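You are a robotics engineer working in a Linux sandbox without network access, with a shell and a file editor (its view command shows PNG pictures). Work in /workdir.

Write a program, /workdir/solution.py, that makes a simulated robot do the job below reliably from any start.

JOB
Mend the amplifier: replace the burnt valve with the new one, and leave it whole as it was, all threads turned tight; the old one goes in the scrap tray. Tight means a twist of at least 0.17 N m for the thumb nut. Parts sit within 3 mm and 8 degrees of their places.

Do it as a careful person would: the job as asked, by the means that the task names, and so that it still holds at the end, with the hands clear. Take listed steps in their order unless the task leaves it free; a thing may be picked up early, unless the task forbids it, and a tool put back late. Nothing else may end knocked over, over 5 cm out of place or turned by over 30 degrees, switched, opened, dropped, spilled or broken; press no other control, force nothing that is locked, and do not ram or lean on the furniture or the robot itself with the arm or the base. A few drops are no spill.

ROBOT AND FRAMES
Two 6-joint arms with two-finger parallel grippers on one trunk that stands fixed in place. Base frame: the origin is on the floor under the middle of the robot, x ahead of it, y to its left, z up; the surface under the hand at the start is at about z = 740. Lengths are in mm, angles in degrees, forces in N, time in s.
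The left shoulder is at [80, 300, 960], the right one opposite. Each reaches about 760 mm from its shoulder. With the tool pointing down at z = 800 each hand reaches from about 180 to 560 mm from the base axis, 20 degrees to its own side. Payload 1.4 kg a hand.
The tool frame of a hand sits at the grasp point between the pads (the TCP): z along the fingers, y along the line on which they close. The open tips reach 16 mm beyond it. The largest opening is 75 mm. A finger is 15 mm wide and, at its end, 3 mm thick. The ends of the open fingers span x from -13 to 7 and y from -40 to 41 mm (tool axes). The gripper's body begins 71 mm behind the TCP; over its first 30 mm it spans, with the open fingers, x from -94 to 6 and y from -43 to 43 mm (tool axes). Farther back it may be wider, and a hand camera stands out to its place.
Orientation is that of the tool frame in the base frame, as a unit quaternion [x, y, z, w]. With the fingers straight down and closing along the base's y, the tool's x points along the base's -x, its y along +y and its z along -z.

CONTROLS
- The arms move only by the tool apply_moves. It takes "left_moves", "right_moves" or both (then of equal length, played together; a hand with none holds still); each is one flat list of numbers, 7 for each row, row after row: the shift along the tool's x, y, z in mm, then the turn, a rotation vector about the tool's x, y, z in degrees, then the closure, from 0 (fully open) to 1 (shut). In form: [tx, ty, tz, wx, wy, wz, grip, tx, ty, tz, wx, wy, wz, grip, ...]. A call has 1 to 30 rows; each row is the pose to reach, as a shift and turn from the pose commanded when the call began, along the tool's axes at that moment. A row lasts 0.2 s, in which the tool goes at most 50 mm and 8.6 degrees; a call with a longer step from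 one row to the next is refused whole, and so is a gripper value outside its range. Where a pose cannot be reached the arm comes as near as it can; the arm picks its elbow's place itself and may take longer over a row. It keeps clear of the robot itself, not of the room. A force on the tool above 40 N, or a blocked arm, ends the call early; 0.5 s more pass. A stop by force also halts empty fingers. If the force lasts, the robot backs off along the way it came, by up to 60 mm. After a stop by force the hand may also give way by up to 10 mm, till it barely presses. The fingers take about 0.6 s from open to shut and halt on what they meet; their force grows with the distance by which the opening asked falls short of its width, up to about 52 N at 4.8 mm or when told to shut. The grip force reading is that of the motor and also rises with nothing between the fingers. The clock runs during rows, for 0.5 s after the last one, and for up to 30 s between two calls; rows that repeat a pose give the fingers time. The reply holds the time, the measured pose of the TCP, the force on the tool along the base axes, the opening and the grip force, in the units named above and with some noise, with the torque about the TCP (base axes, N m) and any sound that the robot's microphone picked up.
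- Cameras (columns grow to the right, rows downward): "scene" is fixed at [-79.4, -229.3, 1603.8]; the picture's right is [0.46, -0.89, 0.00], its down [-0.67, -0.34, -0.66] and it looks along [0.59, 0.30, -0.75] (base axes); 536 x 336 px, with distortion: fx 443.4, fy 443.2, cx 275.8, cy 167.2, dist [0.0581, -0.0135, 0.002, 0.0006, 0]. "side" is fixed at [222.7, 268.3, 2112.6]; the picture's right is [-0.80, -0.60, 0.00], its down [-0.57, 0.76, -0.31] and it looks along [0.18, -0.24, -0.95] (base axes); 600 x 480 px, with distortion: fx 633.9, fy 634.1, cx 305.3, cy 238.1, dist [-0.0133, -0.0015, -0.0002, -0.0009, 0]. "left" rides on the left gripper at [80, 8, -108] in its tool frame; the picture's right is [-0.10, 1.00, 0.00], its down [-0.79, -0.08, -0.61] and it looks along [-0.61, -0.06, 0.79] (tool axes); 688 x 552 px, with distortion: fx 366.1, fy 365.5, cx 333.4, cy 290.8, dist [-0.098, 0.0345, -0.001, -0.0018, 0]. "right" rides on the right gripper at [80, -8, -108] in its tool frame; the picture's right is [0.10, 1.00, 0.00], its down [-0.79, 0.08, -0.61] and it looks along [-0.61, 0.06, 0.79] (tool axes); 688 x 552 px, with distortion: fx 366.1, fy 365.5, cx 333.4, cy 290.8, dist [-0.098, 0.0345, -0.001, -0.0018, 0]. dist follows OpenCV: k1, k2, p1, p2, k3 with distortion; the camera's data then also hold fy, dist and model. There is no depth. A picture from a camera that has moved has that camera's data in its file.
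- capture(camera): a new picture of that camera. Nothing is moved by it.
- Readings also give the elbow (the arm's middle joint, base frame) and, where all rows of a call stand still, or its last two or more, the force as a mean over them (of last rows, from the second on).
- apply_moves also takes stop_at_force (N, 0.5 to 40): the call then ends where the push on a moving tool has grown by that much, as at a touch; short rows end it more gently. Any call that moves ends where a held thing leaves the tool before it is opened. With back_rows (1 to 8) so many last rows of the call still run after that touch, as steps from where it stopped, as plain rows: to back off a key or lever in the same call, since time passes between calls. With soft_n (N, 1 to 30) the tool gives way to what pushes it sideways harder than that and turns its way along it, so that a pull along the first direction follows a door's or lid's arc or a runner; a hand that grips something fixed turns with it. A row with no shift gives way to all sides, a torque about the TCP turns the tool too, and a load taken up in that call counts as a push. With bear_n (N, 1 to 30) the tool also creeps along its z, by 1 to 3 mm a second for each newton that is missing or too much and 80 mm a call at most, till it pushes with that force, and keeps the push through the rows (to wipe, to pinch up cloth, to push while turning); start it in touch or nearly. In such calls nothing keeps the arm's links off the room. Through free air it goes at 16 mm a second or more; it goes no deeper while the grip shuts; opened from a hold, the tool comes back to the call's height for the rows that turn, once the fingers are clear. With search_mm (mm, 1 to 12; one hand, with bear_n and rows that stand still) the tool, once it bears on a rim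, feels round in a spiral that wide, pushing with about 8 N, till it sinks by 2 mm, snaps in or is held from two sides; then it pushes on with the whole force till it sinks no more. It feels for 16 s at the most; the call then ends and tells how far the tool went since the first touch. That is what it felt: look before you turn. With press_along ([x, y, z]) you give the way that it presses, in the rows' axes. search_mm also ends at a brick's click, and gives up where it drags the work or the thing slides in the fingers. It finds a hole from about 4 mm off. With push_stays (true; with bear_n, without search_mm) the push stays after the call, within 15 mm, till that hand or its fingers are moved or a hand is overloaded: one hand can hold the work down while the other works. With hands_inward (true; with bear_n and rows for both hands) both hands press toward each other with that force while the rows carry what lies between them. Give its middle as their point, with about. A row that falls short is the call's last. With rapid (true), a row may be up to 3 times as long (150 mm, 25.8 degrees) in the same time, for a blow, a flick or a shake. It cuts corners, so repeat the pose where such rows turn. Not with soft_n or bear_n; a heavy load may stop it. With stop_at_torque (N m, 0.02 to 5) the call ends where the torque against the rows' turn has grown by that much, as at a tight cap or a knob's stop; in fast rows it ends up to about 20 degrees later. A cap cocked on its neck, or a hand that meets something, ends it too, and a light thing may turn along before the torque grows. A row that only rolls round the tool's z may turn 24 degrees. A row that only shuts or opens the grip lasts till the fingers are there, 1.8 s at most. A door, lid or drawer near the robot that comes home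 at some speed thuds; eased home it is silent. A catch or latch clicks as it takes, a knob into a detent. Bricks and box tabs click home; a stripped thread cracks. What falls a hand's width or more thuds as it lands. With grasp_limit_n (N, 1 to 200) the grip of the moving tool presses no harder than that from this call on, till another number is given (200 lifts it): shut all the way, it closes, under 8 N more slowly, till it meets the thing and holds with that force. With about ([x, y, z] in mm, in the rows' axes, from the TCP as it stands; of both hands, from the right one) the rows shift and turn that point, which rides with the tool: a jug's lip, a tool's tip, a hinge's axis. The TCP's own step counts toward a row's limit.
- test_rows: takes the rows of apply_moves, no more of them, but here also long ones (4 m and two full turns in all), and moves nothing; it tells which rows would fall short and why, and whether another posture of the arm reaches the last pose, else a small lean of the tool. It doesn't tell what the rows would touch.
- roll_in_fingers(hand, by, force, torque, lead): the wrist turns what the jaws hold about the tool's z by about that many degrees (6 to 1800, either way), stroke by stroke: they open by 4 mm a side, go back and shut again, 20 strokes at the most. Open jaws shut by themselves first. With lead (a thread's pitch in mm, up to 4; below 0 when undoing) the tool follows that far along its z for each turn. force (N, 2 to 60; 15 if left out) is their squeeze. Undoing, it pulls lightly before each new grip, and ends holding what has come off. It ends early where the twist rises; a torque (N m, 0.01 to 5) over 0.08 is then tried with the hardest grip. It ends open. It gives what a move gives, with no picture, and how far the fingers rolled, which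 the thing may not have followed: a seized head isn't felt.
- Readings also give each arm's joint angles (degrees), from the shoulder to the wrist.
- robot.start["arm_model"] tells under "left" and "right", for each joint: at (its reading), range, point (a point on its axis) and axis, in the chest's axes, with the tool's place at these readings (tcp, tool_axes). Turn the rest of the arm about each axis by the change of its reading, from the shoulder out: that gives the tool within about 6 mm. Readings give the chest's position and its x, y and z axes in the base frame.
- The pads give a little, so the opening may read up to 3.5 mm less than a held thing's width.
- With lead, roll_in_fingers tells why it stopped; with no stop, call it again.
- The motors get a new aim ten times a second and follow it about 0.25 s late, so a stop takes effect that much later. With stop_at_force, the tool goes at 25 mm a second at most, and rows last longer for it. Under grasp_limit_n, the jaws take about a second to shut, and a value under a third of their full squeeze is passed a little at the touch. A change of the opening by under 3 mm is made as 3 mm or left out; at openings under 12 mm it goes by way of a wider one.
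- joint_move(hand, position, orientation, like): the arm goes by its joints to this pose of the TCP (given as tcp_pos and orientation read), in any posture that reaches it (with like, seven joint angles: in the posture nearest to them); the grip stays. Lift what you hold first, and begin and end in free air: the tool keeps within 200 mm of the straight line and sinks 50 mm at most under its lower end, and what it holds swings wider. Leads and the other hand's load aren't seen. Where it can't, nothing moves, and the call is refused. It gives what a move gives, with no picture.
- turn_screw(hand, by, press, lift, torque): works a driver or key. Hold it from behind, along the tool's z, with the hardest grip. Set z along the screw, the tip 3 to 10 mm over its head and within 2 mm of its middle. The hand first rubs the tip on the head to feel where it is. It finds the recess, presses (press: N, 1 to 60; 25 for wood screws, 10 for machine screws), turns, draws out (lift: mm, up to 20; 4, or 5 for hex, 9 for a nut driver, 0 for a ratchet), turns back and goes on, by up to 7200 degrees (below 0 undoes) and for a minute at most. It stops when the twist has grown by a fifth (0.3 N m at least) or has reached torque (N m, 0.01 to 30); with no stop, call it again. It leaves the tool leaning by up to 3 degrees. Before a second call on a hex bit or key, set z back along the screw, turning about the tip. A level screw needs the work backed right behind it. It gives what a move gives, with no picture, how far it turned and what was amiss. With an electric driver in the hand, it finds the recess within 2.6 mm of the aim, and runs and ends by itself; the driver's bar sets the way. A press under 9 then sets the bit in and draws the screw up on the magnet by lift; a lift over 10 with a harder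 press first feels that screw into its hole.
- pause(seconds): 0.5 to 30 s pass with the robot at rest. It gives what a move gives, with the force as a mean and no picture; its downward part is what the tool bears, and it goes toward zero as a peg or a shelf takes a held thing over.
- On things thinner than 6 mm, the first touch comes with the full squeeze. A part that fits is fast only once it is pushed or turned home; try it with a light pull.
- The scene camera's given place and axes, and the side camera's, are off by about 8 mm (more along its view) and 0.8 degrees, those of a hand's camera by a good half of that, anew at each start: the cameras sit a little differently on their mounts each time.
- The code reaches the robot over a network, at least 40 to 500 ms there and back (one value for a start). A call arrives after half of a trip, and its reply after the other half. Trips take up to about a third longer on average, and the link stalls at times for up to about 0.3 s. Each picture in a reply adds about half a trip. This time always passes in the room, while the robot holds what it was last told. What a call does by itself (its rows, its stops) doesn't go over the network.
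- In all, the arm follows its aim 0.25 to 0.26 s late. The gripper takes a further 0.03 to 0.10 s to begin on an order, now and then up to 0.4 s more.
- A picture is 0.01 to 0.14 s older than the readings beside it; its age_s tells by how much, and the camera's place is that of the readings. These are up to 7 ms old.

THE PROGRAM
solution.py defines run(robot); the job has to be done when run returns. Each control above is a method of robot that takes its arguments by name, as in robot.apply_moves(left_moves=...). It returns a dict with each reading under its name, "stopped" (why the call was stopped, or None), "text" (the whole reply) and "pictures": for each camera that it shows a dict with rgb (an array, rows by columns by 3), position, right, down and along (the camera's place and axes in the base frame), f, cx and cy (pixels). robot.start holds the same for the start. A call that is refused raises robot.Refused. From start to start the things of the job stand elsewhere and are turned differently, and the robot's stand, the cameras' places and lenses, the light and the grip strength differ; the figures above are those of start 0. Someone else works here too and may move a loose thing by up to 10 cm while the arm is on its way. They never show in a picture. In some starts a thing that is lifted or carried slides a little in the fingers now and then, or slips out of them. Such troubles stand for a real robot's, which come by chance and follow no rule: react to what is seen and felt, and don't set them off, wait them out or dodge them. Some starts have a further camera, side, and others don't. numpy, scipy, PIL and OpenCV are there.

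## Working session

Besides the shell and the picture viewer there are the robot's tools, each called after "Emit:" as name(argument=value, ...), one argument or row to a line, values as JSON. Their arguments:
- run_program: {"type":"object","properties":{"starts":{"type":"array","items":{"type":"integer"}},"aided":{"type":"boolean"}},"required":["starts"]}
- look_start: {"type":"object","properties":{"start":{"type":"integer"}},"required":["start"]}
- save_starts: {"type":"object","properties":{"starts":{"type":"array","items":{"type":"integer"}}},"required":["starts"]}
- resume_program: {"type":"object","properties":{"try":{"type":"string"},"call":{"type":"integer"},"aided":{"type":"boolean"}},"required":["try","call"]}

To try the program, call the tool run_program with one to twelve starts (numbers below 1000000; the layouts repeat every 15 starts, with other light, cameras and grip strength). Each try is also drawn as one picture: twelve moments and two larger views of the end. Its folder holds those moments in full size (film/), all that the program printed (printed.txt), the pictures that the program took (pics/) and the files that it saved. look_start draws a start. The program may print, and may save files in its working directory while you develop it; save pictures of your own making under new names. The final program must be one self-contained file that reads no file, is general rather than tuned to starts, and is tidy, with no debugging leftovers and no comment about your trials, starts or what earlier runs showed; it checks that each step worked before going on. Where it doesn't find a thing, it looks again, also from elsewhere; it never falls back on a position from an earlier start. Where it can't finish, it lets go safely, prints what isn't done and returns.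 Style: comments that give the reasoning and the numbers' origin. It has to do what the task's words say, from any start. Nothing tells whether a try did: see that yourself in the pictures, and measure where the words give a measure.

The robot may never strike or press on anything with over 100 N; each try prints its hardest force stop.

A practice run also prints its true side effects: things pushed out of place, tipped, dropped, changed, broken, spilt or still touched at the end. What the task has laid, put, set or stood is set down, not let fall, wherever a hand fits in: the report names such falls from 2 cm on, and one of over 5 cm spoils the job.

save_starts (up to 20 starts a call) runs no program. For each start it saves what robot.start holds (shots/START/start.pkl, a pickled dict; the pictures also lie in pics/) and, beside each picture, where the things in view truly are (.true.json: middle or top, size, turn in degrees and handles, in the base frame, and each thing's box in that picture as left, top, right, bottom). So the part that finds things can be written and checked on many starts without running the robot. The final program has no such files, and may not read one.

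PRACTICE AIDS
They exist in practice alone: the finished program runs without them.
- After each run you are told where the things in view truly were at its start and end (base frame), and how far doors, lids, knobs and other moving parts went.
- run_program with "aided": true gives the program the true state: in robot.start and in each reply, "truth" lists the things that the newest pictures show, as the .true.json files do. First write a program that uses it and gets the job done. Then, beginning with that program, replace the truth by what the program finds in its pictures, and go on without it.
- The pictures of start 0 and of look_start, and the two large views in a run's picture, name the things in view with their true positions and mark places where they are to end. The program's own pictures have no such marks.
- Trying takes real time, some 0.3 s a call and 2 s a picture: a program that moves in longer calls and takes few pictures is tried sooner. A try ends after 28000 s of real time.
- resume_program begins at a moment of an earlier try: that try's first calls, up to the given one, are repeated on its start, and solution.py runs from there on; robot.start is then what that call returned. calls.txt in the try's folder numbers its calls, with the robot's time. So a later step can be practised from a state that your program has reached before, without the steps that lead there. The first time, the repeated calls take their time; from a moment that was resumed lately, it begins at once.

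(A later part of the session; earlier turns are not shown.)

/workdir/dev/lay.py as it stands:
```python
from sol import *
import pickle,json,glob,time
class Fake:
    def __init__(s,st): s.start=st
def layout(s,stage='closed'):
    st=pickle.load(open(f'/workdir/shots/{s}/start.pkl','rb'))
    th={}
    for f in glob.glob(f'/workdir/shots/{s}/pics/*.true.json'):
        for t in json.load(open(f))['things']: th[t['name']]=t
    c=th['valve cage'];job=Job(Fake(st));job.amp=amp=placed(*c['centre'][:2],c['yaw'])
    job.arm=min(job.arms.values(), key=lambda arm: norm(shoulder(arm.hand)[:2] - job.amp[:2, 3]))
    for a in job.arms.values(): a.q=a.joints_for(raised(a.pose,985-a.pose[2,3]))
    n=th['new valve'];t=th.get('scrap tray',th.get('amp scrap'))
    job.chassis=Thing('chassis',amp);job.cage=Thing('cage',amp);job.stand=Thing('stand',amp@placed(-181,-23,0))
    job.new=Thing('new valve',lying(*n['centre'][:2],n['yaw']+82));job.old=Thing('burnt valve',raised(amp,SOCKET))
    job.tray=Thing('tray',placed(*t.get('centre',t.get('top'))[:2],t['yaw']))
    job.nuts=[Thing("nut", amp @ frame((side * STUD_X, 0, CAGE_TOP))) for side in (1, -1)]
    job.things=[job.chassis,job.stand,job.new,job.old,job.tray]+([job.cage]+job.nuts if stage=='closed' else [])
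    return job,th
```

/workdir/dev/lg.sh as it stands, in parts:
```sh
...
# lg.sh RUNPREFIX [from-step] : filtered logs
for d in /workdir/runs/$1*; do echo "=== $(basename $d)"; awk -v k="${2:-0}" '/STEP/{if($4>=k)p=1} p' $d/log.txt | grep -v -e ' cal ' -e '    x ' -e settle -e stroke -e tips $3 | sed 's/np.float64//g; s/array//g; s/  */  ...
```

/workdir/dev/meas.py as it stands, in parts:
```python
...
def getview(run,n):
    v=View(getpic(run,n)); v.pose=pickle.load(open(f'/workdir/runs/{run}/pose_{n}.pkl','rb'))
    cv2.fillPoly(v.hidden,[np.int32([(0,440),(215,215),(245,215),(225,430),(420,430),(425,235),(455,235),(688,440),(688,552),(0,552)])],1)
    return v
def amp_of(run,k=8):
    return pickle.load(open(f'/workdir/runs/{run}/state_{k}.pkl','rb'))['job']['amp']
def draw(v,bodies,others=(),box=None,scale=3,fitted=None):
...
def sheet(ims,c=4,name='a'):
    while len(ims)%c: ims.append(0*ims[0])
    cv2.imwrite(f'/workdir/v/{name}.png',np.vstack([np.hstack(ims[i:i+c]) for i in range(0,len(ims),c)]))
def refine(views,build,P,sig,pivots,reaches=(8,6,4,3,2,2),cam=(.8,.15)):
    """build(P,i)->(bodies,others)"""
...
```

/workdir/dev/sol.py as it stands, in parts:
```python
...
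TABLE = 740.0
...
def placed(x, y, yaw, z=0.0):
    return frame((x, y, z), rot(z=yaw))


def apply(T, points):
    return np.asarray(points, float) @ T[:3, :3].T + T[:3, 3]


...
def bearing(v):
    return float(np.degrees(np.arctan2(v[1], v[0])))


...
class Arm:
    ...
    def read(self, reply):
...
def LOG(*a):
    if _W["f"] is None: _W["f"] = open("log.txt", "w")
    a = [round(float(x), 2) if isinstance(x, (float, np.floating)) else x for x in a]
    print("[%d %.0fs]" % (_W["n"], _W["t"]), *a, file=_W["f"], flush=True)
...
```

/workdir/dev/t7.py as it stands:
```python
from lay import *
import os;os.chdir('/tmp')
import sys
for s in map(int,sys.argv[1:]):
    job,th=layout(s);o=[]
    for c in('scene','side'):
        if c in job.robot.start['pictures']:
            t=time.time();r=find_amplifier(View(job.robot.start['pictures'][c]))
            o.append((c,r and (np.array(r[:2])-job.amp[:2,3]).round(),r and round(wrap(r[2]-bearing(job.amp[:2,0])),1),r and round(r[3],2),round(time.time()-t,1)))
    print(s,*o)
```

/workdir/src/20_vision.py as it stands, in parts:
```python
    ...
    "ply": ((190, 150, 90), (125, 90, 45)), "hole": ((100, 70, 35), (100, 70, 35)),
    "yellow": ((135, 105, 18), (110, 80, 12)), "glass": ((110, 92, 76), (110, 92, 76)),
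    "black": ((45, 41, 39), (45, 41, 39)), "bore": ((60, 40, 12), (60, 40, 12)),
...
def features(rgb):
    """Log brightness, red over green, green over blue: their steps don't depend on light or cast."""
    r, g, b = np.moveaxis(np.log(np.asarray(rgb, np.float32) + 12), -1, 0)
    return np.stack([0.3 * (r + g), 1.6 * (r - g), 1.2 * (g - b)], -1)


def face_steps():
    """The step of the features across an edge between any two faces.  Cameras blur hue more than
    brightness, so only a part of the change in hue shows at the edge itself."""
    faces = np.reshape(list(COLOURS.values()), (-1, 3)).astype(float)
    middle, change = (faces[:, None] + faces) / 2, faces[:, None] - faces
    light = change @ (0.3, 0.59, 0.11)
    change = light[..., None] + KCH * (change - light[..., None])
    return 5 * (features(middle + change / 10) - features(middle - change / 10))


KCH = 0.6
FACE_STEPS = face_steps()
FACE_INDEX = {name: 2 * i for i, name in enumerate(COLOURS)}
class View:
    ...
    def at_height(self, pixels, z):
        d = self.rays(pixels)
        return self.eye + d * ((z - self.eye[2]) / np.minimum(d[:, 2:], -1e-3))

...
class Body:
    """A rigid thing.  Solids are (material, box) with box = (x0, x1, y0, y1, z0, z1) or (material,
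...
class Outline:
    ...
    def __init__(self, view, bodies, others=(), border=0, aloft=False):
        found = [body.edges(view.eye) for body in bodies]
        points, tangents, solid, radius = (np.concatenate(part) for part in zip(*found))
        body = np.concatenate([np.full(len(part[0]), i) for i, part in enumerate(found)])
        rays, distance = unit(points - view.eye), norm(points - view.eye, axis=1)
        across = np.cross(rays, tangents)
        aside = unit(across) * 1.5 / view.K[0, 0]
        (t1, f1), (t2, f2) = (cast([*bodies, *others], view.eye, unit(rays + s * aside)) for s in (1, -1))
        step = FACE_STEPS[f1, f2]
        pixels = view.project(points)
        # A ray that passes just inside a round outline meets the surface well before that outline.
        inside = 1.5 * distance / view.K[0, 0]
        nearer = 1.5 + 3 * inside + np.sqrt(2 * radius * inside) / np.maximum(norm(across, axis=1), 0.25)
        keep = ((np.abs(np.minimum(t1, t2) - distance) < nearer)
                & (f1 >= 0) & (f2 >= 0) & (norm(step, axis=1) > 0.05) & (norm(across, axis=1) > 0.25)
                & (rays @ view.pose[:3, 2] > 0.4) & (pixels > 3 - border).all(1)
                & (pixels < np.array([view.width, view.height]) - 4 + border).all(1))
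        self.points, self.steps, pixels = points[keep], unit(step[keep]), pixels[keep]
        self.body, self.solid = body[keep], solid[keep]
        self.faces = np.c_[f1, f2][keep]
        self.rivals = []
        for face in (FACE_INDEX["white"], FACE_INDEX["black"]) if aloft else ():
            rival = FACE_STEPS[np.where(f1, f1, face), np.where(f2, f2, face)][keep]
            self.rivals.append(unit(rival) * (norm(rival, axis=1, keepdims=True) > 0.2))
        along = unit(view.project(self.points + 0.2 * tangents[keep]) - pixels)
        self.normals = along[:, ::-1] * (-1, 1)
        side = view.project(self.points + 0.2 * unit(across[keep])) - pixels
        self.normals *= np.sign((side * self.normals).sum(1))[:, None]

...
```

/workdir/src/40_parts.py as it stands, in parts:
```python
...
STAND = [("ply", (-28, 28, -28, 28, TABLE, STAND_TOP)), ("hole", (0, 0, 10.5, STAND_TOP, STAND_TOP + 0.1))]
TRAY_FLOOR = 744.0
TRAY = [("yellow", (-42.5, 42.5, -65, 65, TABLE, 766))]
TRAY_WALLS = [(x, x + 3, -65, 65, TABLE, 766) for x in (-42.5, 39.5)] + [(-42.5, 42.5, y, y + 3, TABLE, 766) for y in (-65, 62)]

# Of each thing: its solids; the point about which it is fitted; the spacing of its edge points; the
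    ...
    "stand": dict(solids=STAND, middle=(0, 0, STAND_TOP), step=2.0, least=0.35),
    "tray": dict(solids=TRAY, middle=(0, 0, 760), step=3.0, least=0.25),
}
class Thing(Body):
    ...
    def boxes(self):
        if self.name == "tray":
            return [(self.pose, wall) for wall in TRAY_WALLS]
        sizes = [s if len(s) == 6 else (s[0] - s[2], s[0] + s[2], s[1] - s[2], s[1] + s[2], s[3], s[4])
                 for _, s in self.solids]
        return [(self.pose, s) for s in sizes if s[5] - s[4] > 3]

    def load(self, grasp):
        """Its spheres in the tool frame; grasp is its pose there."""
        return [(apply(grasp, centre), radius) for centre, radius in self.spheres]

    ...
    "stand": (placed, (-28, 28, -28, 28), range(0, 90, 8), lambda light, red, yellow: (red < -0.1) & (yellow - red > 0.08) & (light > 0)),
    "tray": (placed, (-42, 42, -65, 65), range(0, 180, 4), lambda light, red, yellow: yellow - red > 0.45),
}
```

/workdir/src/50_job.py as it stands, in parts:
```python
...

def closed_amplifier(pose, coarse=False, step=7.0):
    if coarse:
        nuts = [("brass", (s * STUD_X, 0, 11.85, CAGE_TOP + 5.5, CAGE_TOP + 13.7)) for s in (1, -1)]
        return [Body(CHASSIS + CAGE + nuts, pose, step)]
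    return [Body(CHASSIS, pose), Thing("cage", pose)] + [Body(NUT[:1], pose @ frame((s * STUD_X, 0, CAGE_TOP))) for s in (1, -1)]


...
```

```bash
cd /workdir && python - <<'E'
p='src/20_vision.py';s=open(p).read()
s=s.replace("KCH * (change","0.5 * (change").replace("KCH = 0.6\n","").replace("so only a part of the change in hue","so only half of the change in hue").replace("\n        self.faces = np.c_[f1, f2][keep]","")
open(p,'w').write(s)
E
python build.py; cat dev/meas.py; cat dev/m3.py; (cd dev; python t7.py 2>&1 | tail -32); for r in 017_start0 017_start3; do python build.py off $r 0 >/dev/null; grep -e cal -e spot -e match off/log.txt | sed 's/np.float64//g; s/array//g; s/  */ /g' | cut -c1-150; done
```

```text
"""generic model-parameter fit over views with known camera poses"""
import sys,pickle,cv2,numpy as np
sys.path.insert(0,'/workdir/dev')
import sol; from sol import *
from pic import getpic
from scipy.spatial import cKDTree
def getview(run,n):
    v=View(getpic(run,n)); v.pose=pickle.load(open(f'/workdir/runs/{run}/pose_{n}.pkl','rb'))
    cv2.fillPoly(v.hidden,[np.int32([(0,440),(215,215),(245,215),(225,430),(420,430),(425,235),(455,235),(688,440),(688,552),(0,552)])],1)
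    return v
def amp_of(run,k=8):
    return pickle.load(open(f'/workdir/runs/{run}/state_{k}.pkl','rb'))['job']['amp']
def draw(v,bodies,others=(),box=None,scale=3,fitted=None):
    im=cv2.LUT(v.rgb[...,::-1].copy(),(255*(np.arange(256)/255)**.7).astype(np.uint8))
    o=Outline(v,bodies,others);px=v.project(o.points)
    if box is None:
        c=(px.min(0)+px.max(0))/2;h=(px.max(0)-px.min(0)).max()/2+12;box=(c[0]-h,c[1]-h,2*h)
    s=460/box[2]
    im=cv2.warpAffine(im,np.array([[s,0,-box[0]*s],[0,s,-box[1]*s]]),(460,460),flags=cv2.INTER_CUBIC)
    for p in (px-box[:2])*s: cv2.circle(im,tuple(np.int32(p*16)),14,(0,255,0),-1,cv2.LINE_AA,4)
    return im
def sheet(ims,c=4,name='a'):
    while len(ims)%c: ims.append(0*ims[0])
    cv2.imwrite(f'/workdir/v/{name}.png',np.vstack([np.hstack(ims[i:i+c]) for i in range(0,len(ims),c)]))
def refine(views,build,P,sig,pivots,reaches=(8,6,4,3,2,2),cam=(.8,.15)):
    """build(P,i)->(bodies,others)"""
    keys=list(sig);P=dict(P);P0=dict(P);base=[v.pose.copy() for v in views];C=np.zeros((len(views),6));cs=np.repeat(cam,3)
    for reach in reaches:
        rows=[];rhs=[];W=[]
        for i,v in enumerate(views):
            v.pose=inv(motion(C[i],pivots[i]))@base[i]
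            b,ot=build(P,i);o=Outline(v,b,ot);px=v.project(o.points)
            place,like,seen=edge_candidates(v,px,o,reach)
            w=like/(1+(place/(.4*reach))**2)**2;k=w.argmax(1);r=np.arange(len(k));w=w[r,k];t=place[r,k]
            J=np.zeros((len(px),len(keys)+6*len(views)))
            J[:,len(keys)+6*i:len(keys)+6*i+6]=np.einsum('pi,pik->pk',o.normals,pixel_jacobian(v,o.points,pivots[i]))
            for j,key in enumerate(keys):
                Q=dict(P);Q[key]+=.1;b2,ot2=build(Q,i);o2=Outline(v,b2,ot2);p2=v.project(o2.points)
                d,n=cKDTree(np.c_[o2.points,3*o2.normals,50*o2.solid,50*o2.body]).query(np.c_[o.points,3*o.normals,50*o.solid,50*o.body])
                J[:,j]=np.where(d<.9,((p2[n]-px)*(o.normals+o2.normals[n])/2).sum(1)/.1,0)
            rows.append(J);rhs.append(t);W.append(w)
        J,t,w=np.vstack(rows),np.concatenate(rhs),np.concatenate(W)/2
        s=np.r_[[sig[k] for k in keys],np.tile(cs,len(views))];x=np.r_[[P[k]-P0[k] for k in keys],C.ravel()]
        H=(J.T*w)@J+np.diag(s**-2.);dx=np.linalg.solve(H,(J.T*w)@t-x/s**2)
        for j,k in enumerate(keys):P[k]+=dx[j]
        C+=dx[len(keys):].reshape(-1,6)
    for i,v in enumerate(views):v.pose=inv(motion(C[i],pivots[i]))@base[i]
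    sd=np.sqrt(np.diag(inv(H)))
    print(', '.join('%s %.2f±%.2f'%(k,P[k],sd[j]) for j,k in enumerate(keys)));print('cam',C.round(1).tolist(), 'mean w',2*w.mean())
    return P
from meas import *
R0,R3='014_start0','015_start3'
L=[(R0,214),(R0,216),(R0,220),(R0,224),(R3,222),(R3,224),(R3,227),(R3,229),(R3,231),(R3,233),(R0,218),(R0,222)]
views=[getview(*x) for x in L];amps=[amp_of(r) for r,_ in L]
def build(P,i):
    S=[('steel',(s*101,0,P['rp'],796,P['zp'])) for s in(1,-1)]+[('steel',(s*101,0,3,P['zp'],905)) for s in(1,-1)]
    S+=[('steel',(x,0,P['rr'],796,P['zr'])) for x in(-60,0,60)]
    S+=[('white',(x,P['yd'],P['rd'],796,796.1)) for x in(-60,0,60)]
    S+=[('black',(0,0,15.5,799,816)),('bore',(0,0,P['rg'],816,P['zg'])),(None,(0,0,11,860,877))]
    S+=[(None,(-60,0,15,799,857)),(None,(60,0,16,799,867))]
    return [Body(CHASSIS+S,amps[i],1.5)],[]
P=dict(rp=5,zp=888,rr=19,zr=799,yd=-25,rd=2,rg=14.2,zg=867)
P=refine(views,build,P,{k:3 for k in P},[apply(a,(0,0,830)) for a in amps],(6,4,3,2,2))
sheet([draw(v,*build(P,i),box=(140,-20,380)) for i,v in enumerate(views)])
[0 0s] STEP 0 find call 0 real 0.02
[4 4s] STEP 1 calibrate call 4 real 13.45
[7 20s] cal [ 21. 28. -24. 73. -4. 21.] (0.45, 254, ([ 0.65, -0.95, 0.79, 0.71, 1.64, -0.13]))
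[9 24s] cal [ -8. -15. 34. 40. 39. -69.] (0.5, 291, ([ 0.75, 1.03, 0.43, 0.52, -0.33, 0.2 ]))
[11 27s] cal [ 26. 12. -1. 67. -4. -72.] (0.51, 287, ([-0.57, 0.31, 0.32, 0.07, 0.52, -0.22]))
[13 33s] cal [ 30. -14. 27. 58. -19. 104.] (0.53, 431, ([-0.49, -0.54, 0.3 , -0.34, -0.11, -0.21]))
[15 38s] cal [ 45. 11. 9. 54. -22. -33.] (0.55, 258, ([-0.47, -1.09, 0.87, -0.6 , 0.64, -0.63]))
[17 43s] cal [ 50. 17. 0. 69. -44. 104.] (0.47, 376, ([ 0.23, -0.19, 0.18, -0.11, 0.01, -0.22]))
[19 46s] cal [ 10. 23. -21. 83. 3. 68.] (0.58, 508, ([ 0.19, -1.23, -0.33, -0.57, -0.14, 0.65]))
[21 52s] cal [ -18. -12. 30. 63. 40. -109.] (0.49, 334, ([ 0.68, -0.89, -0.94, -0.25, -0.52, 0.6 ]))
[24 57s] cal [ 54. 2. 28. 37. -41. 17.] (0.54, 387, ([-0.19, -0.24, 0.58, -0.84, 0.9 , -0.5 ]))
[24 57s] STEP 2 survey call 24 real 16.17
[26 61s] spot stand (([-183.42, -22.36]), 179, (0.48))
[26 61s] spot tray (([-314.12, 59.4 ]), -146, (0.31))
[26 61s] spot new valve (([-58.88, -72.9 ]), 2, (0.26))
[26 61s] STEP 3 stand call 26 real 18.16
[0 0s] STEP 0 find call 0 real 0.01
[4 4s] STEP 1 calibrate call 4 real 8.7
[7 17s] cal [-20. 40. -43. 80. -5. 23.] (0.53, 346, ([-0.38, 0.37, 0.27, 0.55, 0.3 , 0.16]))
[9 22s] cal [-35. 9. 14. 48. 33. -96.] (0.52, 378, ([-0.27, 0.01, 0.75, -0.04, 0.06, -0. ]))
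[12 26s] cal [-15. 34. -30. 75. -2. -70.] (0.53, 334, ([ 0.91, 0.24, -0.36, -0.42, 0.39, -1.07]))
[14 33s] cal [-19. 11. 5. 55. -15. 98.] (0.54, 331, ([ 0.16, -0.5 , -0.47, 0.47, -0.13, 0.08]))
[16 38s] cal [-42. 38. -36. 76. 33. -22.] (0.51, 370, ([ 0.94, 0.41, 0.72, 0.19, -0.14, 0.05]))
[18 42s] cal [ 3. 29. -18. 72. -42. 98.] (0.56, 336, ([-0.49, -1. , -0.93, 0.55, 0.65, -0.73]))
[20 46s] cal [-37. 1. 18. 41. 15. 26.] (0.52, 438, ([ 0.63, 0.37, 0.3 , -0.01, -0.16, 0.16]))
[22 51s] cal [-19. -8. 32. 33. 9. -77.] (0.52, 399, ([ 0.4 , 0.11, -0.42, -0.41, 0.11, -0.18]))
[25 56s] cal [ 13. 14. 13. 42. -40. 19.] (0.41, 367, ([ 0.21, 0.04, -1.49, -0.05, 0.16, -0.62]))
[25 56s] STEP 2 survey call 25 real 11.41
[27 61s] spot stand (([-180.23, -24.4 ]), 90, (0.66))
[27 61s] spot tray (([-217.51, 113.33]), 166, (0.28))
[27 61s] spot new valve (([-206.05, -110. ]), 106, (0.38))
[27 61s] STEP 3 stand call 27 real 13.63
[29 66s] match new valve (0.31, 89, ([ 1.99, 0.11, -0.32, 0. , -0.01, -0.64]))
```

```bash
cd /workdir && cat dev/t7.py | head -30; ls runs/014_start0/pose_* runs/015_start3/pose_*; cat dev/m4.py; cat dev/pic.py
```

```text
from lay import *
import os;os.chdir('/tmp')
import sys
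for s in map(int,sys.argv[1:]):
    job,th=layout(s);o=[]
    for c in('scene','side'):
        if c in job.robot.start['pictures']:
            t=time.time();r=find_amplifier(View(job.robot.start['pictures'][c]))
            o.append((c,r and (np.array(r[:2])-job.amp[:2,3]).round(),r and round(wrap(r[2]-bearing(job.amp[:2,0])),1),r and round(r[3],2),round(time.time()-t,1)))
    print(s,*o)
runs/014_start0/pose_214.pkl
runs/014_start0/pose_216.pkl
runs/014_start0/pose_218.pkl
runs/014_start0/pose_220.pkl
runs/014_start0/pose_222.pkl
runs/014_start0/pose_224.pkl
runs/014_start0/pose_227.pkl
runs/014_start0/pose_229.pkl
runs/014_start0/pose_231.pkl
runs/014_start0/pose_234.pkl
runs/014_start0/pose_237.pkl
runs/014_start0/pose_239.pkl
runs/014_start0/pose_241.pkl
runs/014_start0/pose_243.pkl
runs/014_start0/pose_245.pkl
runs/014_start0/pose_248.pkl
runs/014_start0/pose_251.pkl
runs/014_start0/pose_253.pkl
runs/015_start3/pose_222.pkl
runs/015_start3/pose_224.pkl
runs/015_start3/pose_227.pkl
runs/015_start3/pose_229.pkl
runs/015_start3/pose_231.pkl
runs/015_start3/pose_233.pkl
runs/015_start3/pose_236.pkl
runs/015_start3/pose_239.pkl
runs/015_start3/pose_242.pkl
runs/015_start3/pose_244.pkl
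runs/015_start3/pose_246.pkl
runs/015_start3/pose_249.pkl
runs/015_start3/pose_252.pkl
runs/015_start3/pose_255.pkl
runs/015_start3/pose_257.pkl
runs/015_start3/pose_259.pkl
runs/015_start3/pose_262.pkl
runs/015_start3/pose_264.pkl
from meas import *
import json,glob
def lying(x,y,a): return frame((x,y,755.3),rot(z=a)@rot(y=91.4))@frame((0,0,-32))
ims=[]
for s in range(15):
    st=pickle.load(open(f'/workdir/shots/{s}/start.pkl','rb'))
    T={}
    for f in glob.glob(f'/workdir/shots/{s}/**/*.true.json',recursive=True):
        j=json.load(open(f))
        for t in (j if isinstance(j,list) else j['things']): T[t['name']]=t
    cam='side' if 'side' in st['pictures'] else 'scene'
    v=View(st['pictures'][cam]);amp,q=find_amplifier(v,(8,.8))
    c=T['valve cage'];ta=placed(*c['centre'][:2],c['yaw']);M=amp@inv(ta)
    n=T['new valve'];B=[Body([('ply',(-28,28,-28,28,740,760))],amp@placed(-181,-23,0),6),Body([('black',(0,0,15.5,0,17)),('glass',(0,0,14,17,70))],M@lying(*n['centre'][:2],n['yaw']+82),6)]
    px=v.project(apply(amp,(-130,-30,750)));im=draw(v,B,box=(px[0]-90,px[1]-90,180));cv2.putText(im,'%d %s'%(s,cam),(3,14),0,.5,(0,255,255));ims.append(cv2.resize(im,(380,380)))
    print(s,apply(inv(ta),n['centre'])[:2].round(),wrap(n['yaw']+82-c['yaw']),[ (k,apply(inv(ta),t.get('centre',t.get('top')))[:2].round(),wrap(t['yaw']-c['yaw']),t.get('size')) for k,t in T.items() if 'scrap' in k][:1])
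sheet(ims,5)
"""pic.py RUN call[:x0,y0,x1,y1] ... -> v/a.png (raw pictures from log.pkl, crops scaled to 620 wide)"""
import sys,pickle,cv2,numpy as np
def getpic(run,n,_c={}):
    if run not in _c:_c[run]=pickle.load(open(f'/workdir/runs/{run}/log.pkl','rb'))
    return list(_c[run]['log'][n-1]['r']['pictures'].values())[0]
if __name__=='__main__':
    ims=[];run=None
    for a in sys.argv[1:]:
        if '_start' in a: run=a;continue
        n,*c=a.split(':');im=getpic(run,int(n))['rgb'][...,::-1]
        if c: x0,y0,x1,y1=map(int,c[0].split(','));im=im[y0:y1,x0:x1]
        im=cv2.resize(im,None,fx=620/im.shape[1],fy=620/im.shape[1],interpolation=cv2.INTER_CUBIC)
        im=cv2.LUT(im,(255*(np.arange(256)/255)**.7).astype(np.uint8));cv2.putText(im,a,(3,14),0,.5,(0,255,255));ims.append(im)
    h=max(i.shape[0] for i in ims);ims=[np.pad(i,((0,h-i.shape[0]),(0,0),(0,0))) for i in ims];c=min(3,len(ims))
    while len(ims)%c: ims.append(0*ims[0])
    cv2.imwrite('/workdir/v/a.png',np.vstack([np.hstack(ims[i:i+c]) for i in range(0,len(ims),c)]))
```

```bash
cd /workdir && python dev/pic.py 014_start0 248:150,0,530,330 251:150,0,530,330 253:150,0,530,330 015_start3 259:150,0,530,330 262:150,0,530,330 264:150,0,530,330; cd dev; python t7.py 0 1 2 3 4 5 6 7 8 9 10 11 12 13 14 | sed 's/np.float64//g; s/array//g; s/  */ /g'
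```

```text
0 ('scene', ([23., 3.]), 0.6, (0.52), 5.0) ('side', ([-15., 10.]), 0.1, (0.52), 8.5)
1 ('scene', ([8., 3.]), 0.2, (0.54), 4.9) ('side', ([2., 4.]), -0.0, (0.51), 4.7)
2 ('scene', ([-0., 11.]), 0.3, (0.36), 5.4) ('side', ([-6., -1.]), 0.0, (0.51), 6.6)
3 ('scene', ([ -3., -10.]), 0.1, (0.53), 5.9) ('side', ([ 7., 11.]), 0.3, (0.33), 2.8)
4 ('scene', ([-10., -9.]), 0.6, (0.52), 6.9) ('side', ([ -3., -12.]), -0.5, (0.45), 6.6)
5 ('scene', ([ 5., -5.]), -0.4, (0.46), 6.1) ('side', ([-2., -2.]), -0.2, (0.48), 7.0)
6 ('scene', ([21., 19.]), 0.4, (0.55), 4.7) ('side', ([16., -3.]), -0.2, (0.38), 2.8)
7 ('scene', ([8., 7.]), 0.6, (0.52), 4.8) ('side', ([-27., -15.]), -0.6, (0.49), 4.6)
8 ('scene', ([10., -2.]), -0.1, (0.52), 5.5) ('side', ([4., 2.]), -0.1, (0.33), 5.1)
9 ('scene', ([19., 6.]), -0.4, (0.42), 3.3) ('side', ([ 1., -2.]), -0.1, (0.36), 3.0)
10 ('scene', ([-13., 17.]), 1.5, (0.37), 5.4) ('side', ([-1., 18.]), 0.2, (0.4), 7.3)
11 ('scene', ([-11., 4.]), 0.8, (0.48), 4.9) ('side', ([-5., -7.]), 0.1, (0.58), 6.7)
12 ('scene', ([ 9., -6.]), -0.4, (0.48), 8.9) ('side', ([-6., 3.]), -0.1, (0.49), 8.5)
13 ('scene', ([-9., -6.]), 0.4, (0.54), 4.6) ('side', ([2., 8.]), -0.1, (0.53), 8.9)
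14 ('scene', ([-1., -0.]), 0.4, (0.56), 5.8) ('side', ([ 4., -5.]), -0.1, (0.5), 8.3)
```

View /workdir/v/a.png

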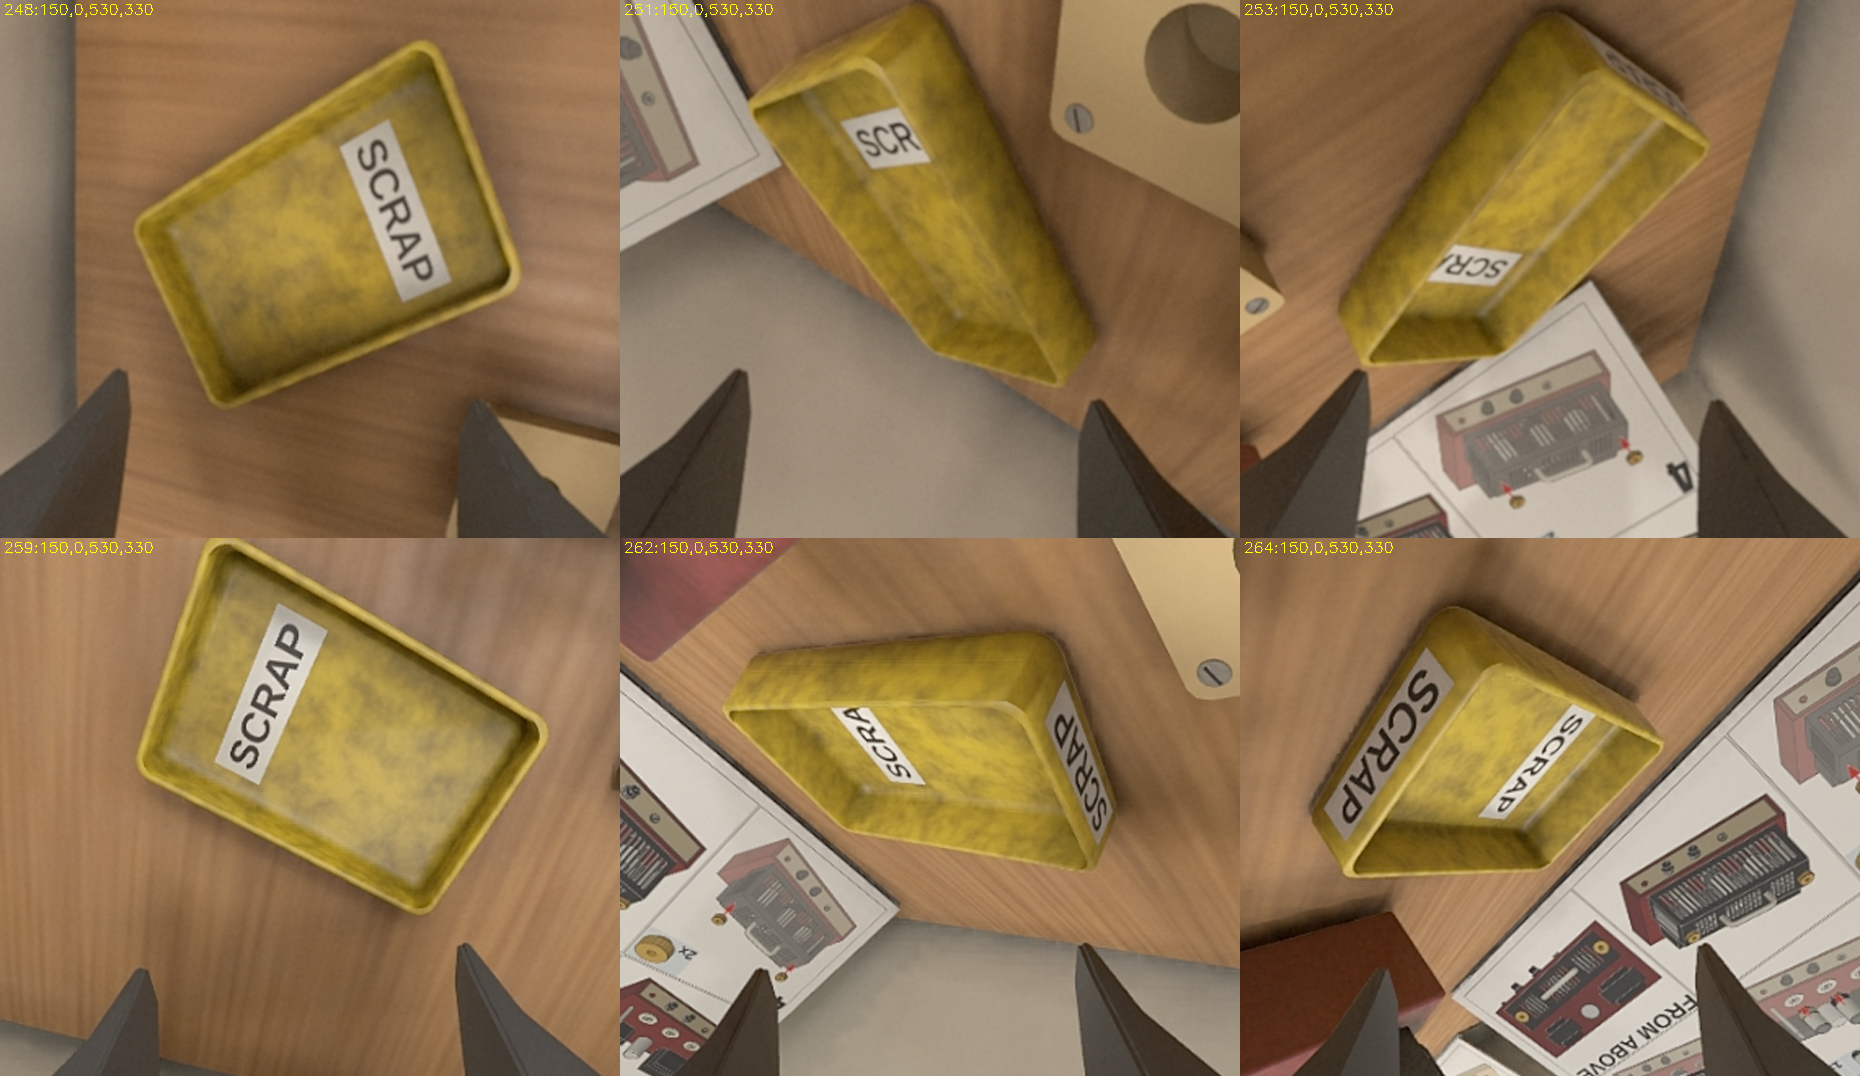

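```bash
cd /workdir && sed -i 's/"yellow": ((135, 105, 18), (110, 80, 12))/"yellow": ((135, 105, 18), (135, 105, 18))/' src/20_vision.py && python build.py && cat > dev/m5.py <<'E'
from meas import *
R0,R3='014_start0','015_start3'
L=[(R0,248),(R0,251),(R0,253),(R3,259),(R3,262),(R3,264)]
views=[getview(*x) for x in L];amps=[amp_of(r) for r,_ in L]
def build(P,i):
    k='a' if i<3 else 'b'
    return [Body([('yellow',(-P['w'],P['w'],-P['l'],P['l'],P['z0'],P['z1']))],amps[i]@placed(P['x'+k],P['y'+k],P['t'+k]),2)],[]
P=dict(w=42.5,l=65,z0=741,z1=766,xa=-284,ya=55,ta=-57,xb=-216,yb=112,tb=166)
P=refine(views,build,P,{k:4 for k in P},[apply(a,(-250,80,750)) for a in amps],(12,10,8,6,4,3,3),cam=(1.5,.2))
sheet([draw(v,*build(P,i)) for i,v in enumerate(views)],3)
E
cd dev; python m5.py; grep -h -o '"name": "[a-z ]*tray[^}]*}' ../shots/0/pics/*.true.json | head -2
```

```text
w 40.46±0.20, l 62.86±0.30, z0 741.77±0.92, z1 766.69±0.84, xa -282.05±0.95, ya 53.42±0.96, ta -56.79±0.20, xb -217.82±0.87, yb 115.57±0.99, tb 165.80±0.17
cam [[-0.1, -1.2, 4.5, 0.2, -0.0, 0.1], [-0.5, 2.1, 0.3, 0.2, -0.1, -0.1], [0.2, -0.9, 0.1, 0.0, -0.0, -0.0], [-1.8, -1.1, 0.8, 0.0, -0.0, -0.1], [1.0, 1.6, -2.1, -0.1, 0.1, 0.1], [1.3, -0.2, -3.3, 0.0, 0.1, 0.0]] mean w 0.5201424228666874
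```

View /workdir/v/a.png

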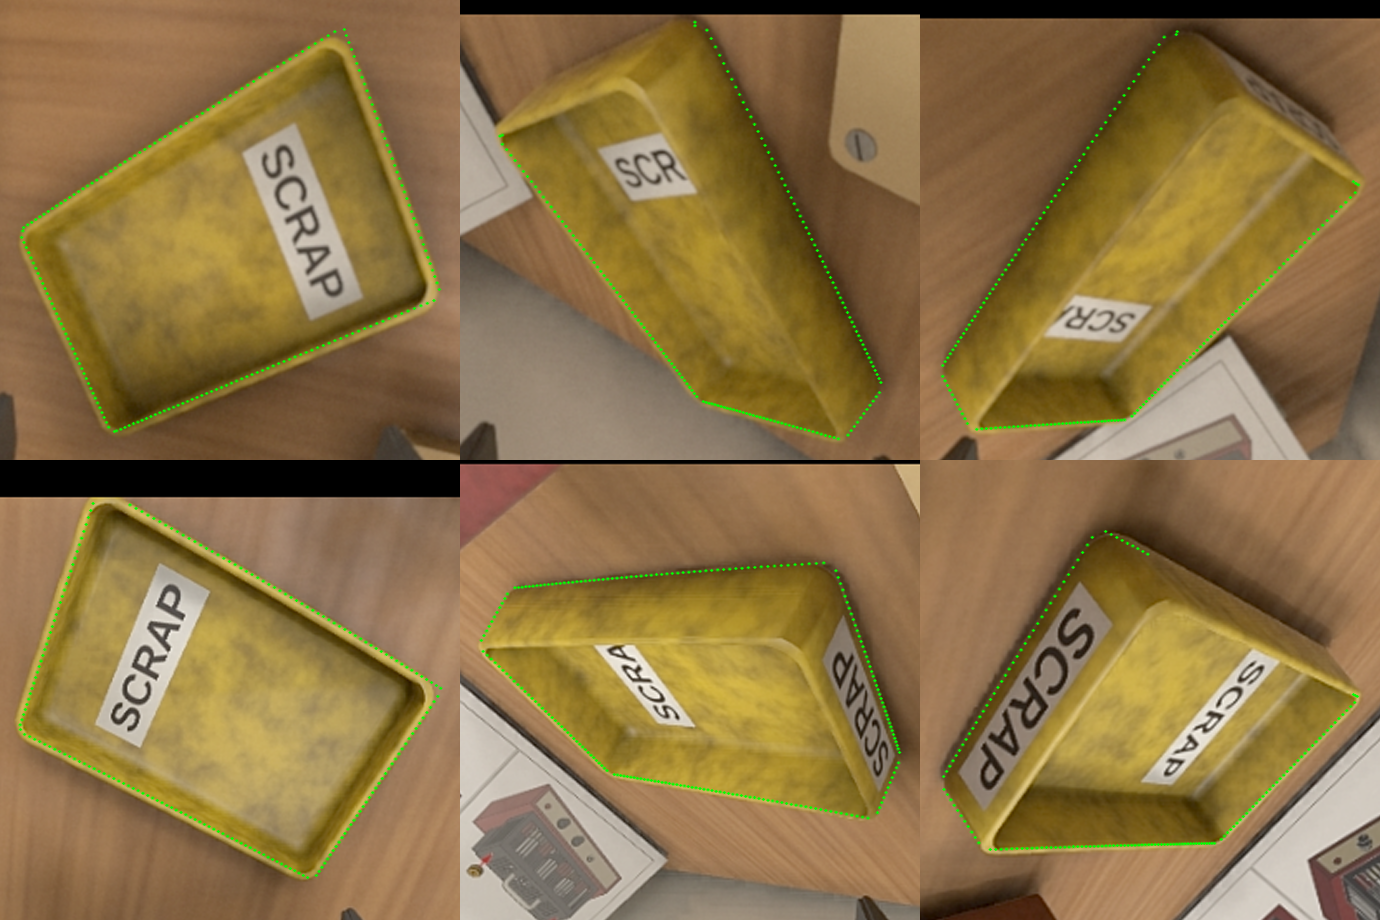

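```bash
cd /workdir && python - <<'E'
p='src/50_job.py';s=open(p).read()
s=s.replace('''def closed_amplifier(''','''def find_tray(view):
    """It is yellow.  Its footprint lies inside its silhouette both at the height of its rim and at that
    of its foot; if that comes out too small, a part of it is hidden."""
    yellow = (view.features[..., 2] - view.features[..., 1] > 0.5) & (view.hidden == 0)
    yellow = cv2.morphologyEx(yellow.astype(np.uint8), cv2.MORPH_OPEN, np.ones((3, 3), np.uint8))
    for contour in cv2.findContours(yellow, cv2.RETR_EXTERNAL, cv2.CHAIN_APPROX_SIMPLE)[0]:
        if cv2.contourArea(contour) > 1500:
            rim, foot = (np.float32(view.at_height(cv2.convexHull(contour), z)[:, :2]) for z in (TRAY_RIM, TABLE + 3))
            area, footprint = cv2.intersectConvexConvex(rim, foot)
            if area > 0:
                (x, y), sides, yaw = cv2.minAreaRect(footprint)
                LOG("  tray", x, y, np.array(sides), yaw, area)
                if np.abs(np.sort(sides) - TRAY_SIZE).max() < 7 and area > 0.85 * TRAY_SIZE.prod():
                    return placed(x, y, yaw + 90 * (sides[0] > sides[1]))
    return None


def closed_amplifier(''')
open(p,'w').write(s)
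p='src/40_parts.py';s=open(p).read()
s=s.replace('''TRAY_FLOOR = 744.0
TRAY = [("yellow", (-42.5, 42.5, -65, 65, TABLE, 766))]
TRAY_WALLS = [(x, x + 3, -65, 65, TABLE, 766) for x in (-42.5, 39.5)] + [(-42.5, 42.5, y, y + 3, TABLE, 766) for y in (-65, 62)]
''','''TRAY_SIZE = np.array([85.0, 130.0])
TRAY_FLOOR, TRAY_RIM = 744.0, 766.0
TRAY = ([(None, (x, x + 3, -65, 65, TABLE, TRAY_RIM)) for x in (-42.5, 39.5)]
        + [(None, (-42.5, 42.5, y, y + 3, TABLE, TRAY_RIM)) for y in (-65, 62)]
        + [(None, (-42.5, 42.5, -65, 65, TABLE + 1, TRAY_FLOOR))])
''')
s=s.replace('''        if self.name == "tray":
            return [(self.pose, wall) for wall in TRAY_WALLS]
''','')
s=s.replace('''    "tray": (placed, (-42, 42, -65, 65), range(0, 180, 4), lambda light, red, yellow: yellow - red > 0.45),
''','')
s=s.replace('''dict(solids=TRAY, middle=(0, 0, 760), step=3.0, least=0.25)''','''dict(solids=TRAY, middle=(0, 0, TRAY_RIM), step=3.0)''')
open(p,'w').write(s)
p='src/20_vision.py';s=open(p).read()
s=s.replace('"yellow": ((135, 105, 18), (135, 105, 18)), ','')
open(p,'w').write(s)
E
python build.py; cat > dev/m5.py <<'E'
from meas import *
import os;os.chdir('/tmp')
R0,R3='014_start0','015_start3'
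sol.LOG=print
for r,n in [(R0,248),(R0,251),(R0,253),(R0,227),(R0,229),(R0,231),(R0,234),(R3,259),(R3,262),(R3,264),(R3,236),(R3,239),(R3,242),(R3,244)]:
    p=find_tray(getview(r,n))
    if p is not None:p=inv(amp_of(r))@p;print(r,n,p[:2,3],bearing(p[:2,0])%180)
E
cd dev; python m5.py; python - <<'E'
import json,glob
for f in glob.glob('/workdir/shots/0/**/*.true.json',recursive=True)[:4]:
    j=json.load(open(f))
    for t in (j if isinstance(j,list) else j['things']):
        if 'scrap' in t['name'] or 'goal' in t['name']: print(t)
E
```

```text
  tray 652.1558837890625 -8.464332580566406 [130.7   86.61] 78.52322387695312 11144.201171875
014_start0 248 [-283.4    51.85] 123.61219999558166
  tray 655.181884765625 -7.6451263427734375 [132.77  87.66] 77.20995330810547 11255.701171875
014_start0 251 [-286.12   53.41] 122.298929426734
  tray 655.4324951171875 -13.115859985351562 [129.15  88.97] 78.11067962646484 10896.888671875
014_start0 253 [-282.44   57.46] 123.1996557450934
  tray 624.0810546875 33.41102600097656 [79.92 32.32] 49.02033615112305 1428.0748291015625
  tray 656.1830444335938 0.9340362548828125 [118.7   84.99] 77.75959777832031 7338.51416015625
  tray 661.34130859375 -3.8978805541992188 [126.82  89.05] 77.2445297241211 10092.5419921875
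014_start0 231 [-293.13   55.1 ] 122.33350584274964
  tray 653.36962890625 -10.947418212890625 [130.61  86.33] 77.14879608154297 10753.62890625
014_start0 234 [-282.51   54.46] 122.23777220017152
  tray 579.7144775390625 339.43560791015625 [ 84.79 129.11] 74.8545913696289 10824.529296875
015_start3 259 [-218.    115.25] 165.5666499120544
  tray 580.0167236328125 339.6440124511719 [ 83.84 126.32] 75.21186065673828 10065.10546875
015_start3 262 [-218.21  115.55] 165.92391919916378
  tray 575.50439453125 340.7469787597656 [ 79.84 124.37] 73.24370574951172 9554.8291015625
015_start3 264 [-219.26  111.03] 163.95576429193721
  tray 586.7839965820312 351.46600341796875 [ 47.38 110.64] 74.88080596923828 3653.441162109375
  tray 559.9332885742188 343.3147888183594 [82.72 88.84] 74.66786193847656 6989.21142578125
  tray 572.9627685546875 340.76776123046875 [ 81.25 116.94] 74.704345703125 7707.28662109375
  tray 571.4078369140625 342.1646423339844 [ 76.8  121.04] 75.85936737060547 7492.33203125
{'name': 'amp scrap', 'top': [660.0, -9.0, 744.0], 'size': [79.0, 124.0], 'yaw': 168.0}
{'name': 'amp scrap', 'top': [660.0, -9.0, 744.0], 'size': [79.0, 124.0], 'yaw': 168.0}
{'name': 'amp scrap', 'top': [660.0, -9.0, 744.0], 'size': [79.0, 124.0], 'yaw': 168.0}
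{'name': 'amp scrap', 'top': [660.0, -9.0, 744.0], 'size': [79.0, 124.0], 'yaw': 168.0}
```

```bash
cd /workdir && python - <<'E'
import pickle,numpy as np
L=pickle.load(open('runs/017_start0/log.pkl','rb'))['log']
for n in range(30,53):
    e=L[n-1];r=e['r']
    t=[x for x in r.get('truth',[]) if 'new valve' in x['name']]
    print(n,e['name'],r.get('right_tcp_pos'),r.get('right_opening'),r.get('right_contact_force'),[{k:v for k,v in x.items() if k not in('name','box')} for x in t])
E
```

```text
30 capture None None None [{'centre': [414.0, -79.0, 755.0], 'size': [32.0, 32.0, 92.0], 'yaw': 144.0, 'tilt': 92, 'foot_top_z': [735.0, 775.0]}]
31 apply_moves [384.8, -32.0, 889.9] 36.0 [0.0, -0.4, 1.3] [{'centre': [414.0, -79.0, 755.0], 'size': [32.0, 32.0, 92.0], 'yaw': 144.0, 'tilt': 92, 'foot_top_z': [735.0, 775.0]}]
32 apply_moves [402.5, -63.2, 813.4] 36.0 [-0.2, 0.3, 2.4] [{'centre': [414.0, -79.0, 755.0], 'size': [32.0, 32.0, 92.0], 'yaw': 144.0, 'tilt': 92, 'foot_top_z': [735.0, 775.0]}]
33 capture None None None [{'centre': [414.0, -79.0, 755.0], 'size': [32.0, 32.0, 92.0], 'yaw': 144.0, 'tilt': 92, 'foot_top_z': [735.0, 775.0]}]
34 apply_moves [407.2, -67.7, 774.2] 36.0 [-0.4, 0.3, 2.0] [{'centre': [414.0, -79.0, 755.0], 'size': [32.0, 32.0, 92.0], 'yaw': 144.0, 'tilt': 92, 'foot_top_z': [735.0, 775.0]}]
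35 apply_moves [407.2, -68.2, 767.8] 36.0 [-1.0, 1.2, 2.6] [{'centre': [414.0, -79.0, 755.0], 'size': [32.0, 32.0, 92.0], 'yaw': 144.0, 'tilt': 92, 'foot_top_z': [735.0, 775.0]}]
36 apply_moves [407.1, -68.1, 768.5] 27.6 [-3.2, -1.8, -0.3] [{'centre': [413.0, -79.0, 755.0], 'size': [32.0, 32.0, 92.0], 'yaw': 144.0, 'tilt': 92, 'foot_top_z': [735.0, 775.0]}]
37 apply_moves [406.4, -69.3, 793.8] 27.6 [-0.4, 0.0, -2.7] [{'centre': [412.0, -80.0, 779.0], 'size': [32.0, 32.0, 92.0], 'yaw': 142.0, 'tilt': 91, 'foot_top_z': [760.0, 799.0]}]
38 capture None None None [{'centre': [412.0, -80.0, 779.0], 'size': [32.0, 32.0, 92.0], 'yaw': 142.0, 'tilt': 91, 'foot_top_z': [760.0, 799.0]}]
39 apply_moves [391.0, 17.0, 827.6] 27.6 [-5.5, -5.8, 0.5] [{'centre': [398.0, 5.0, 812.0], 'size': [32.0, 32.0, 92.0], 'yaw': -165.0, 'tilt': 101, 'foot_top_z': [787.0, 837.0]}]
40 apply_moves [364.4, 39.7, 800.2] 27.6 [-5.1, -6.3, 1.2] [{'centre': [370.0, 28.0, 784.0], 'size': [32.0, 32.0, 92.0], 'yaw': -157.0, 'tilt': 94, 'foot_top_z': [763.0, 804.0]}]
41 capture None None None [{'centre': [370.0, 28.0, 784.0], 'size': [32.0, 32.0, 92.0], 'yaw': -157.0, 'tilt': 94, 'foot_top_z': [763.0, 804.0]}]
42 apply_moves [366.0, 38.0, 777.9] 27.6 [-0.1, -1.4, 1.9] [{'centre': [371.0, 25.0, 762.0], 'size': [32.0, 32.0, 92.0], 'yaw': -164.0, 'tilt': 95, 'foot_top_z': [741.0, 783.0]}]
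43 apply_moves [365.9, 38.1, 773.4] 27.6 [-6.1, -5.5, 0.2] [{'centre': [371.0, 25.0, 758.0], 'size': [32.0, 32.0, 92.0], 'yaw': -163.0, 'tilt': 95, 'foot_top_z': [737.0, 779.0]}]
44 apply_moves [365.9, 38.3, 771.5] 27.6 [1.0, 0.1, 7.5] [{'centre': [371.0, 26.0, 757.0], 'size': [32.0, 32.0, 92.0], 'yaw': -154.0, 'tilt': 94, 'foot_top_z': [737.0, 777.0]}]
45 apply_moves [366.3, 38.1, 772.7] 27.6 [-0.1, -0.6, 2.2] [{'centre': [371.0, 26.0, 756.0], 'size': [32.0, 32.0, 92.0], 'yaw': -151.0, 'tilt': 93, 'foot_top_z': [737.0, 776.0]}]
46 apply_moves [366.3, 38.1, 772.8] 35.7 [-0.2, -1.1, 0.9] [{'centre': [370.0, 23.0, 755.0], 'size': [32.0, 32.0, 92.0], 'yaw': -118.0, 'tilt': 92, 'foot_top_z': [733.0, 777.0]}]
47 apply_moves [363.5, 38.9, 811.8] 35.7 [0.9, -0.9, -2.5] [{'centre': [369.0, 21.0, 755.0], 'size': [32.0, 32.0, 92.0], 'yaw': -117.0, 'tilt': 93, 'foot_top_z': [732.0, 778.0]}]
48 apply_moves [400.4, 8.8, 895.6] 35.7 [-5.2, -2.7, -1.4] [{'centre': [369.0, 21.0, 755.0], 'size': [32.0, 32.0, 92.0], 'yaw': -117.0, 'tilt': 93, 'foot_top_z': [732.0, 778.0]}]
49 capture None None None [{'centre': [369.0, 21.0, 755.0], 'size': [32.0, 32.0, 92.0], 'yaw': -117.0, 'tilt': 93, 'foot_top_z': [732.0, 778.0]}]
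50 apply_moves [400.4, 9.0, 895.6] 35.7 [-2.6, -1.4, 0.2] [{'centre': [369.0, 21.0, 755.0], 'size': [32.0, 32.0, 92.0], 'yaw': -117.0, 'tilt': 93, 'foot_top_z': [732.0, 778.0]}]
51 apply_moves [326.6, 45.7, 805.1] 35.7 [3.3, 4.7, -2.3] [{'centre': [369.0, 21.0, 755.0], 'size': [32.0, 32.0, 92.0], 'yaw': -117.0, 'tilt': 93, 'foot_top_z': [732.0, 778.0]}]
52 capture None None None [{'centre': [369.0, 21.0, 755.0], 'size': [32.0, 32.0, 92.0], 'yaw': -117.0, 'tilt': 93, 'foot_top_z': [732.0, 778.0]}]
```

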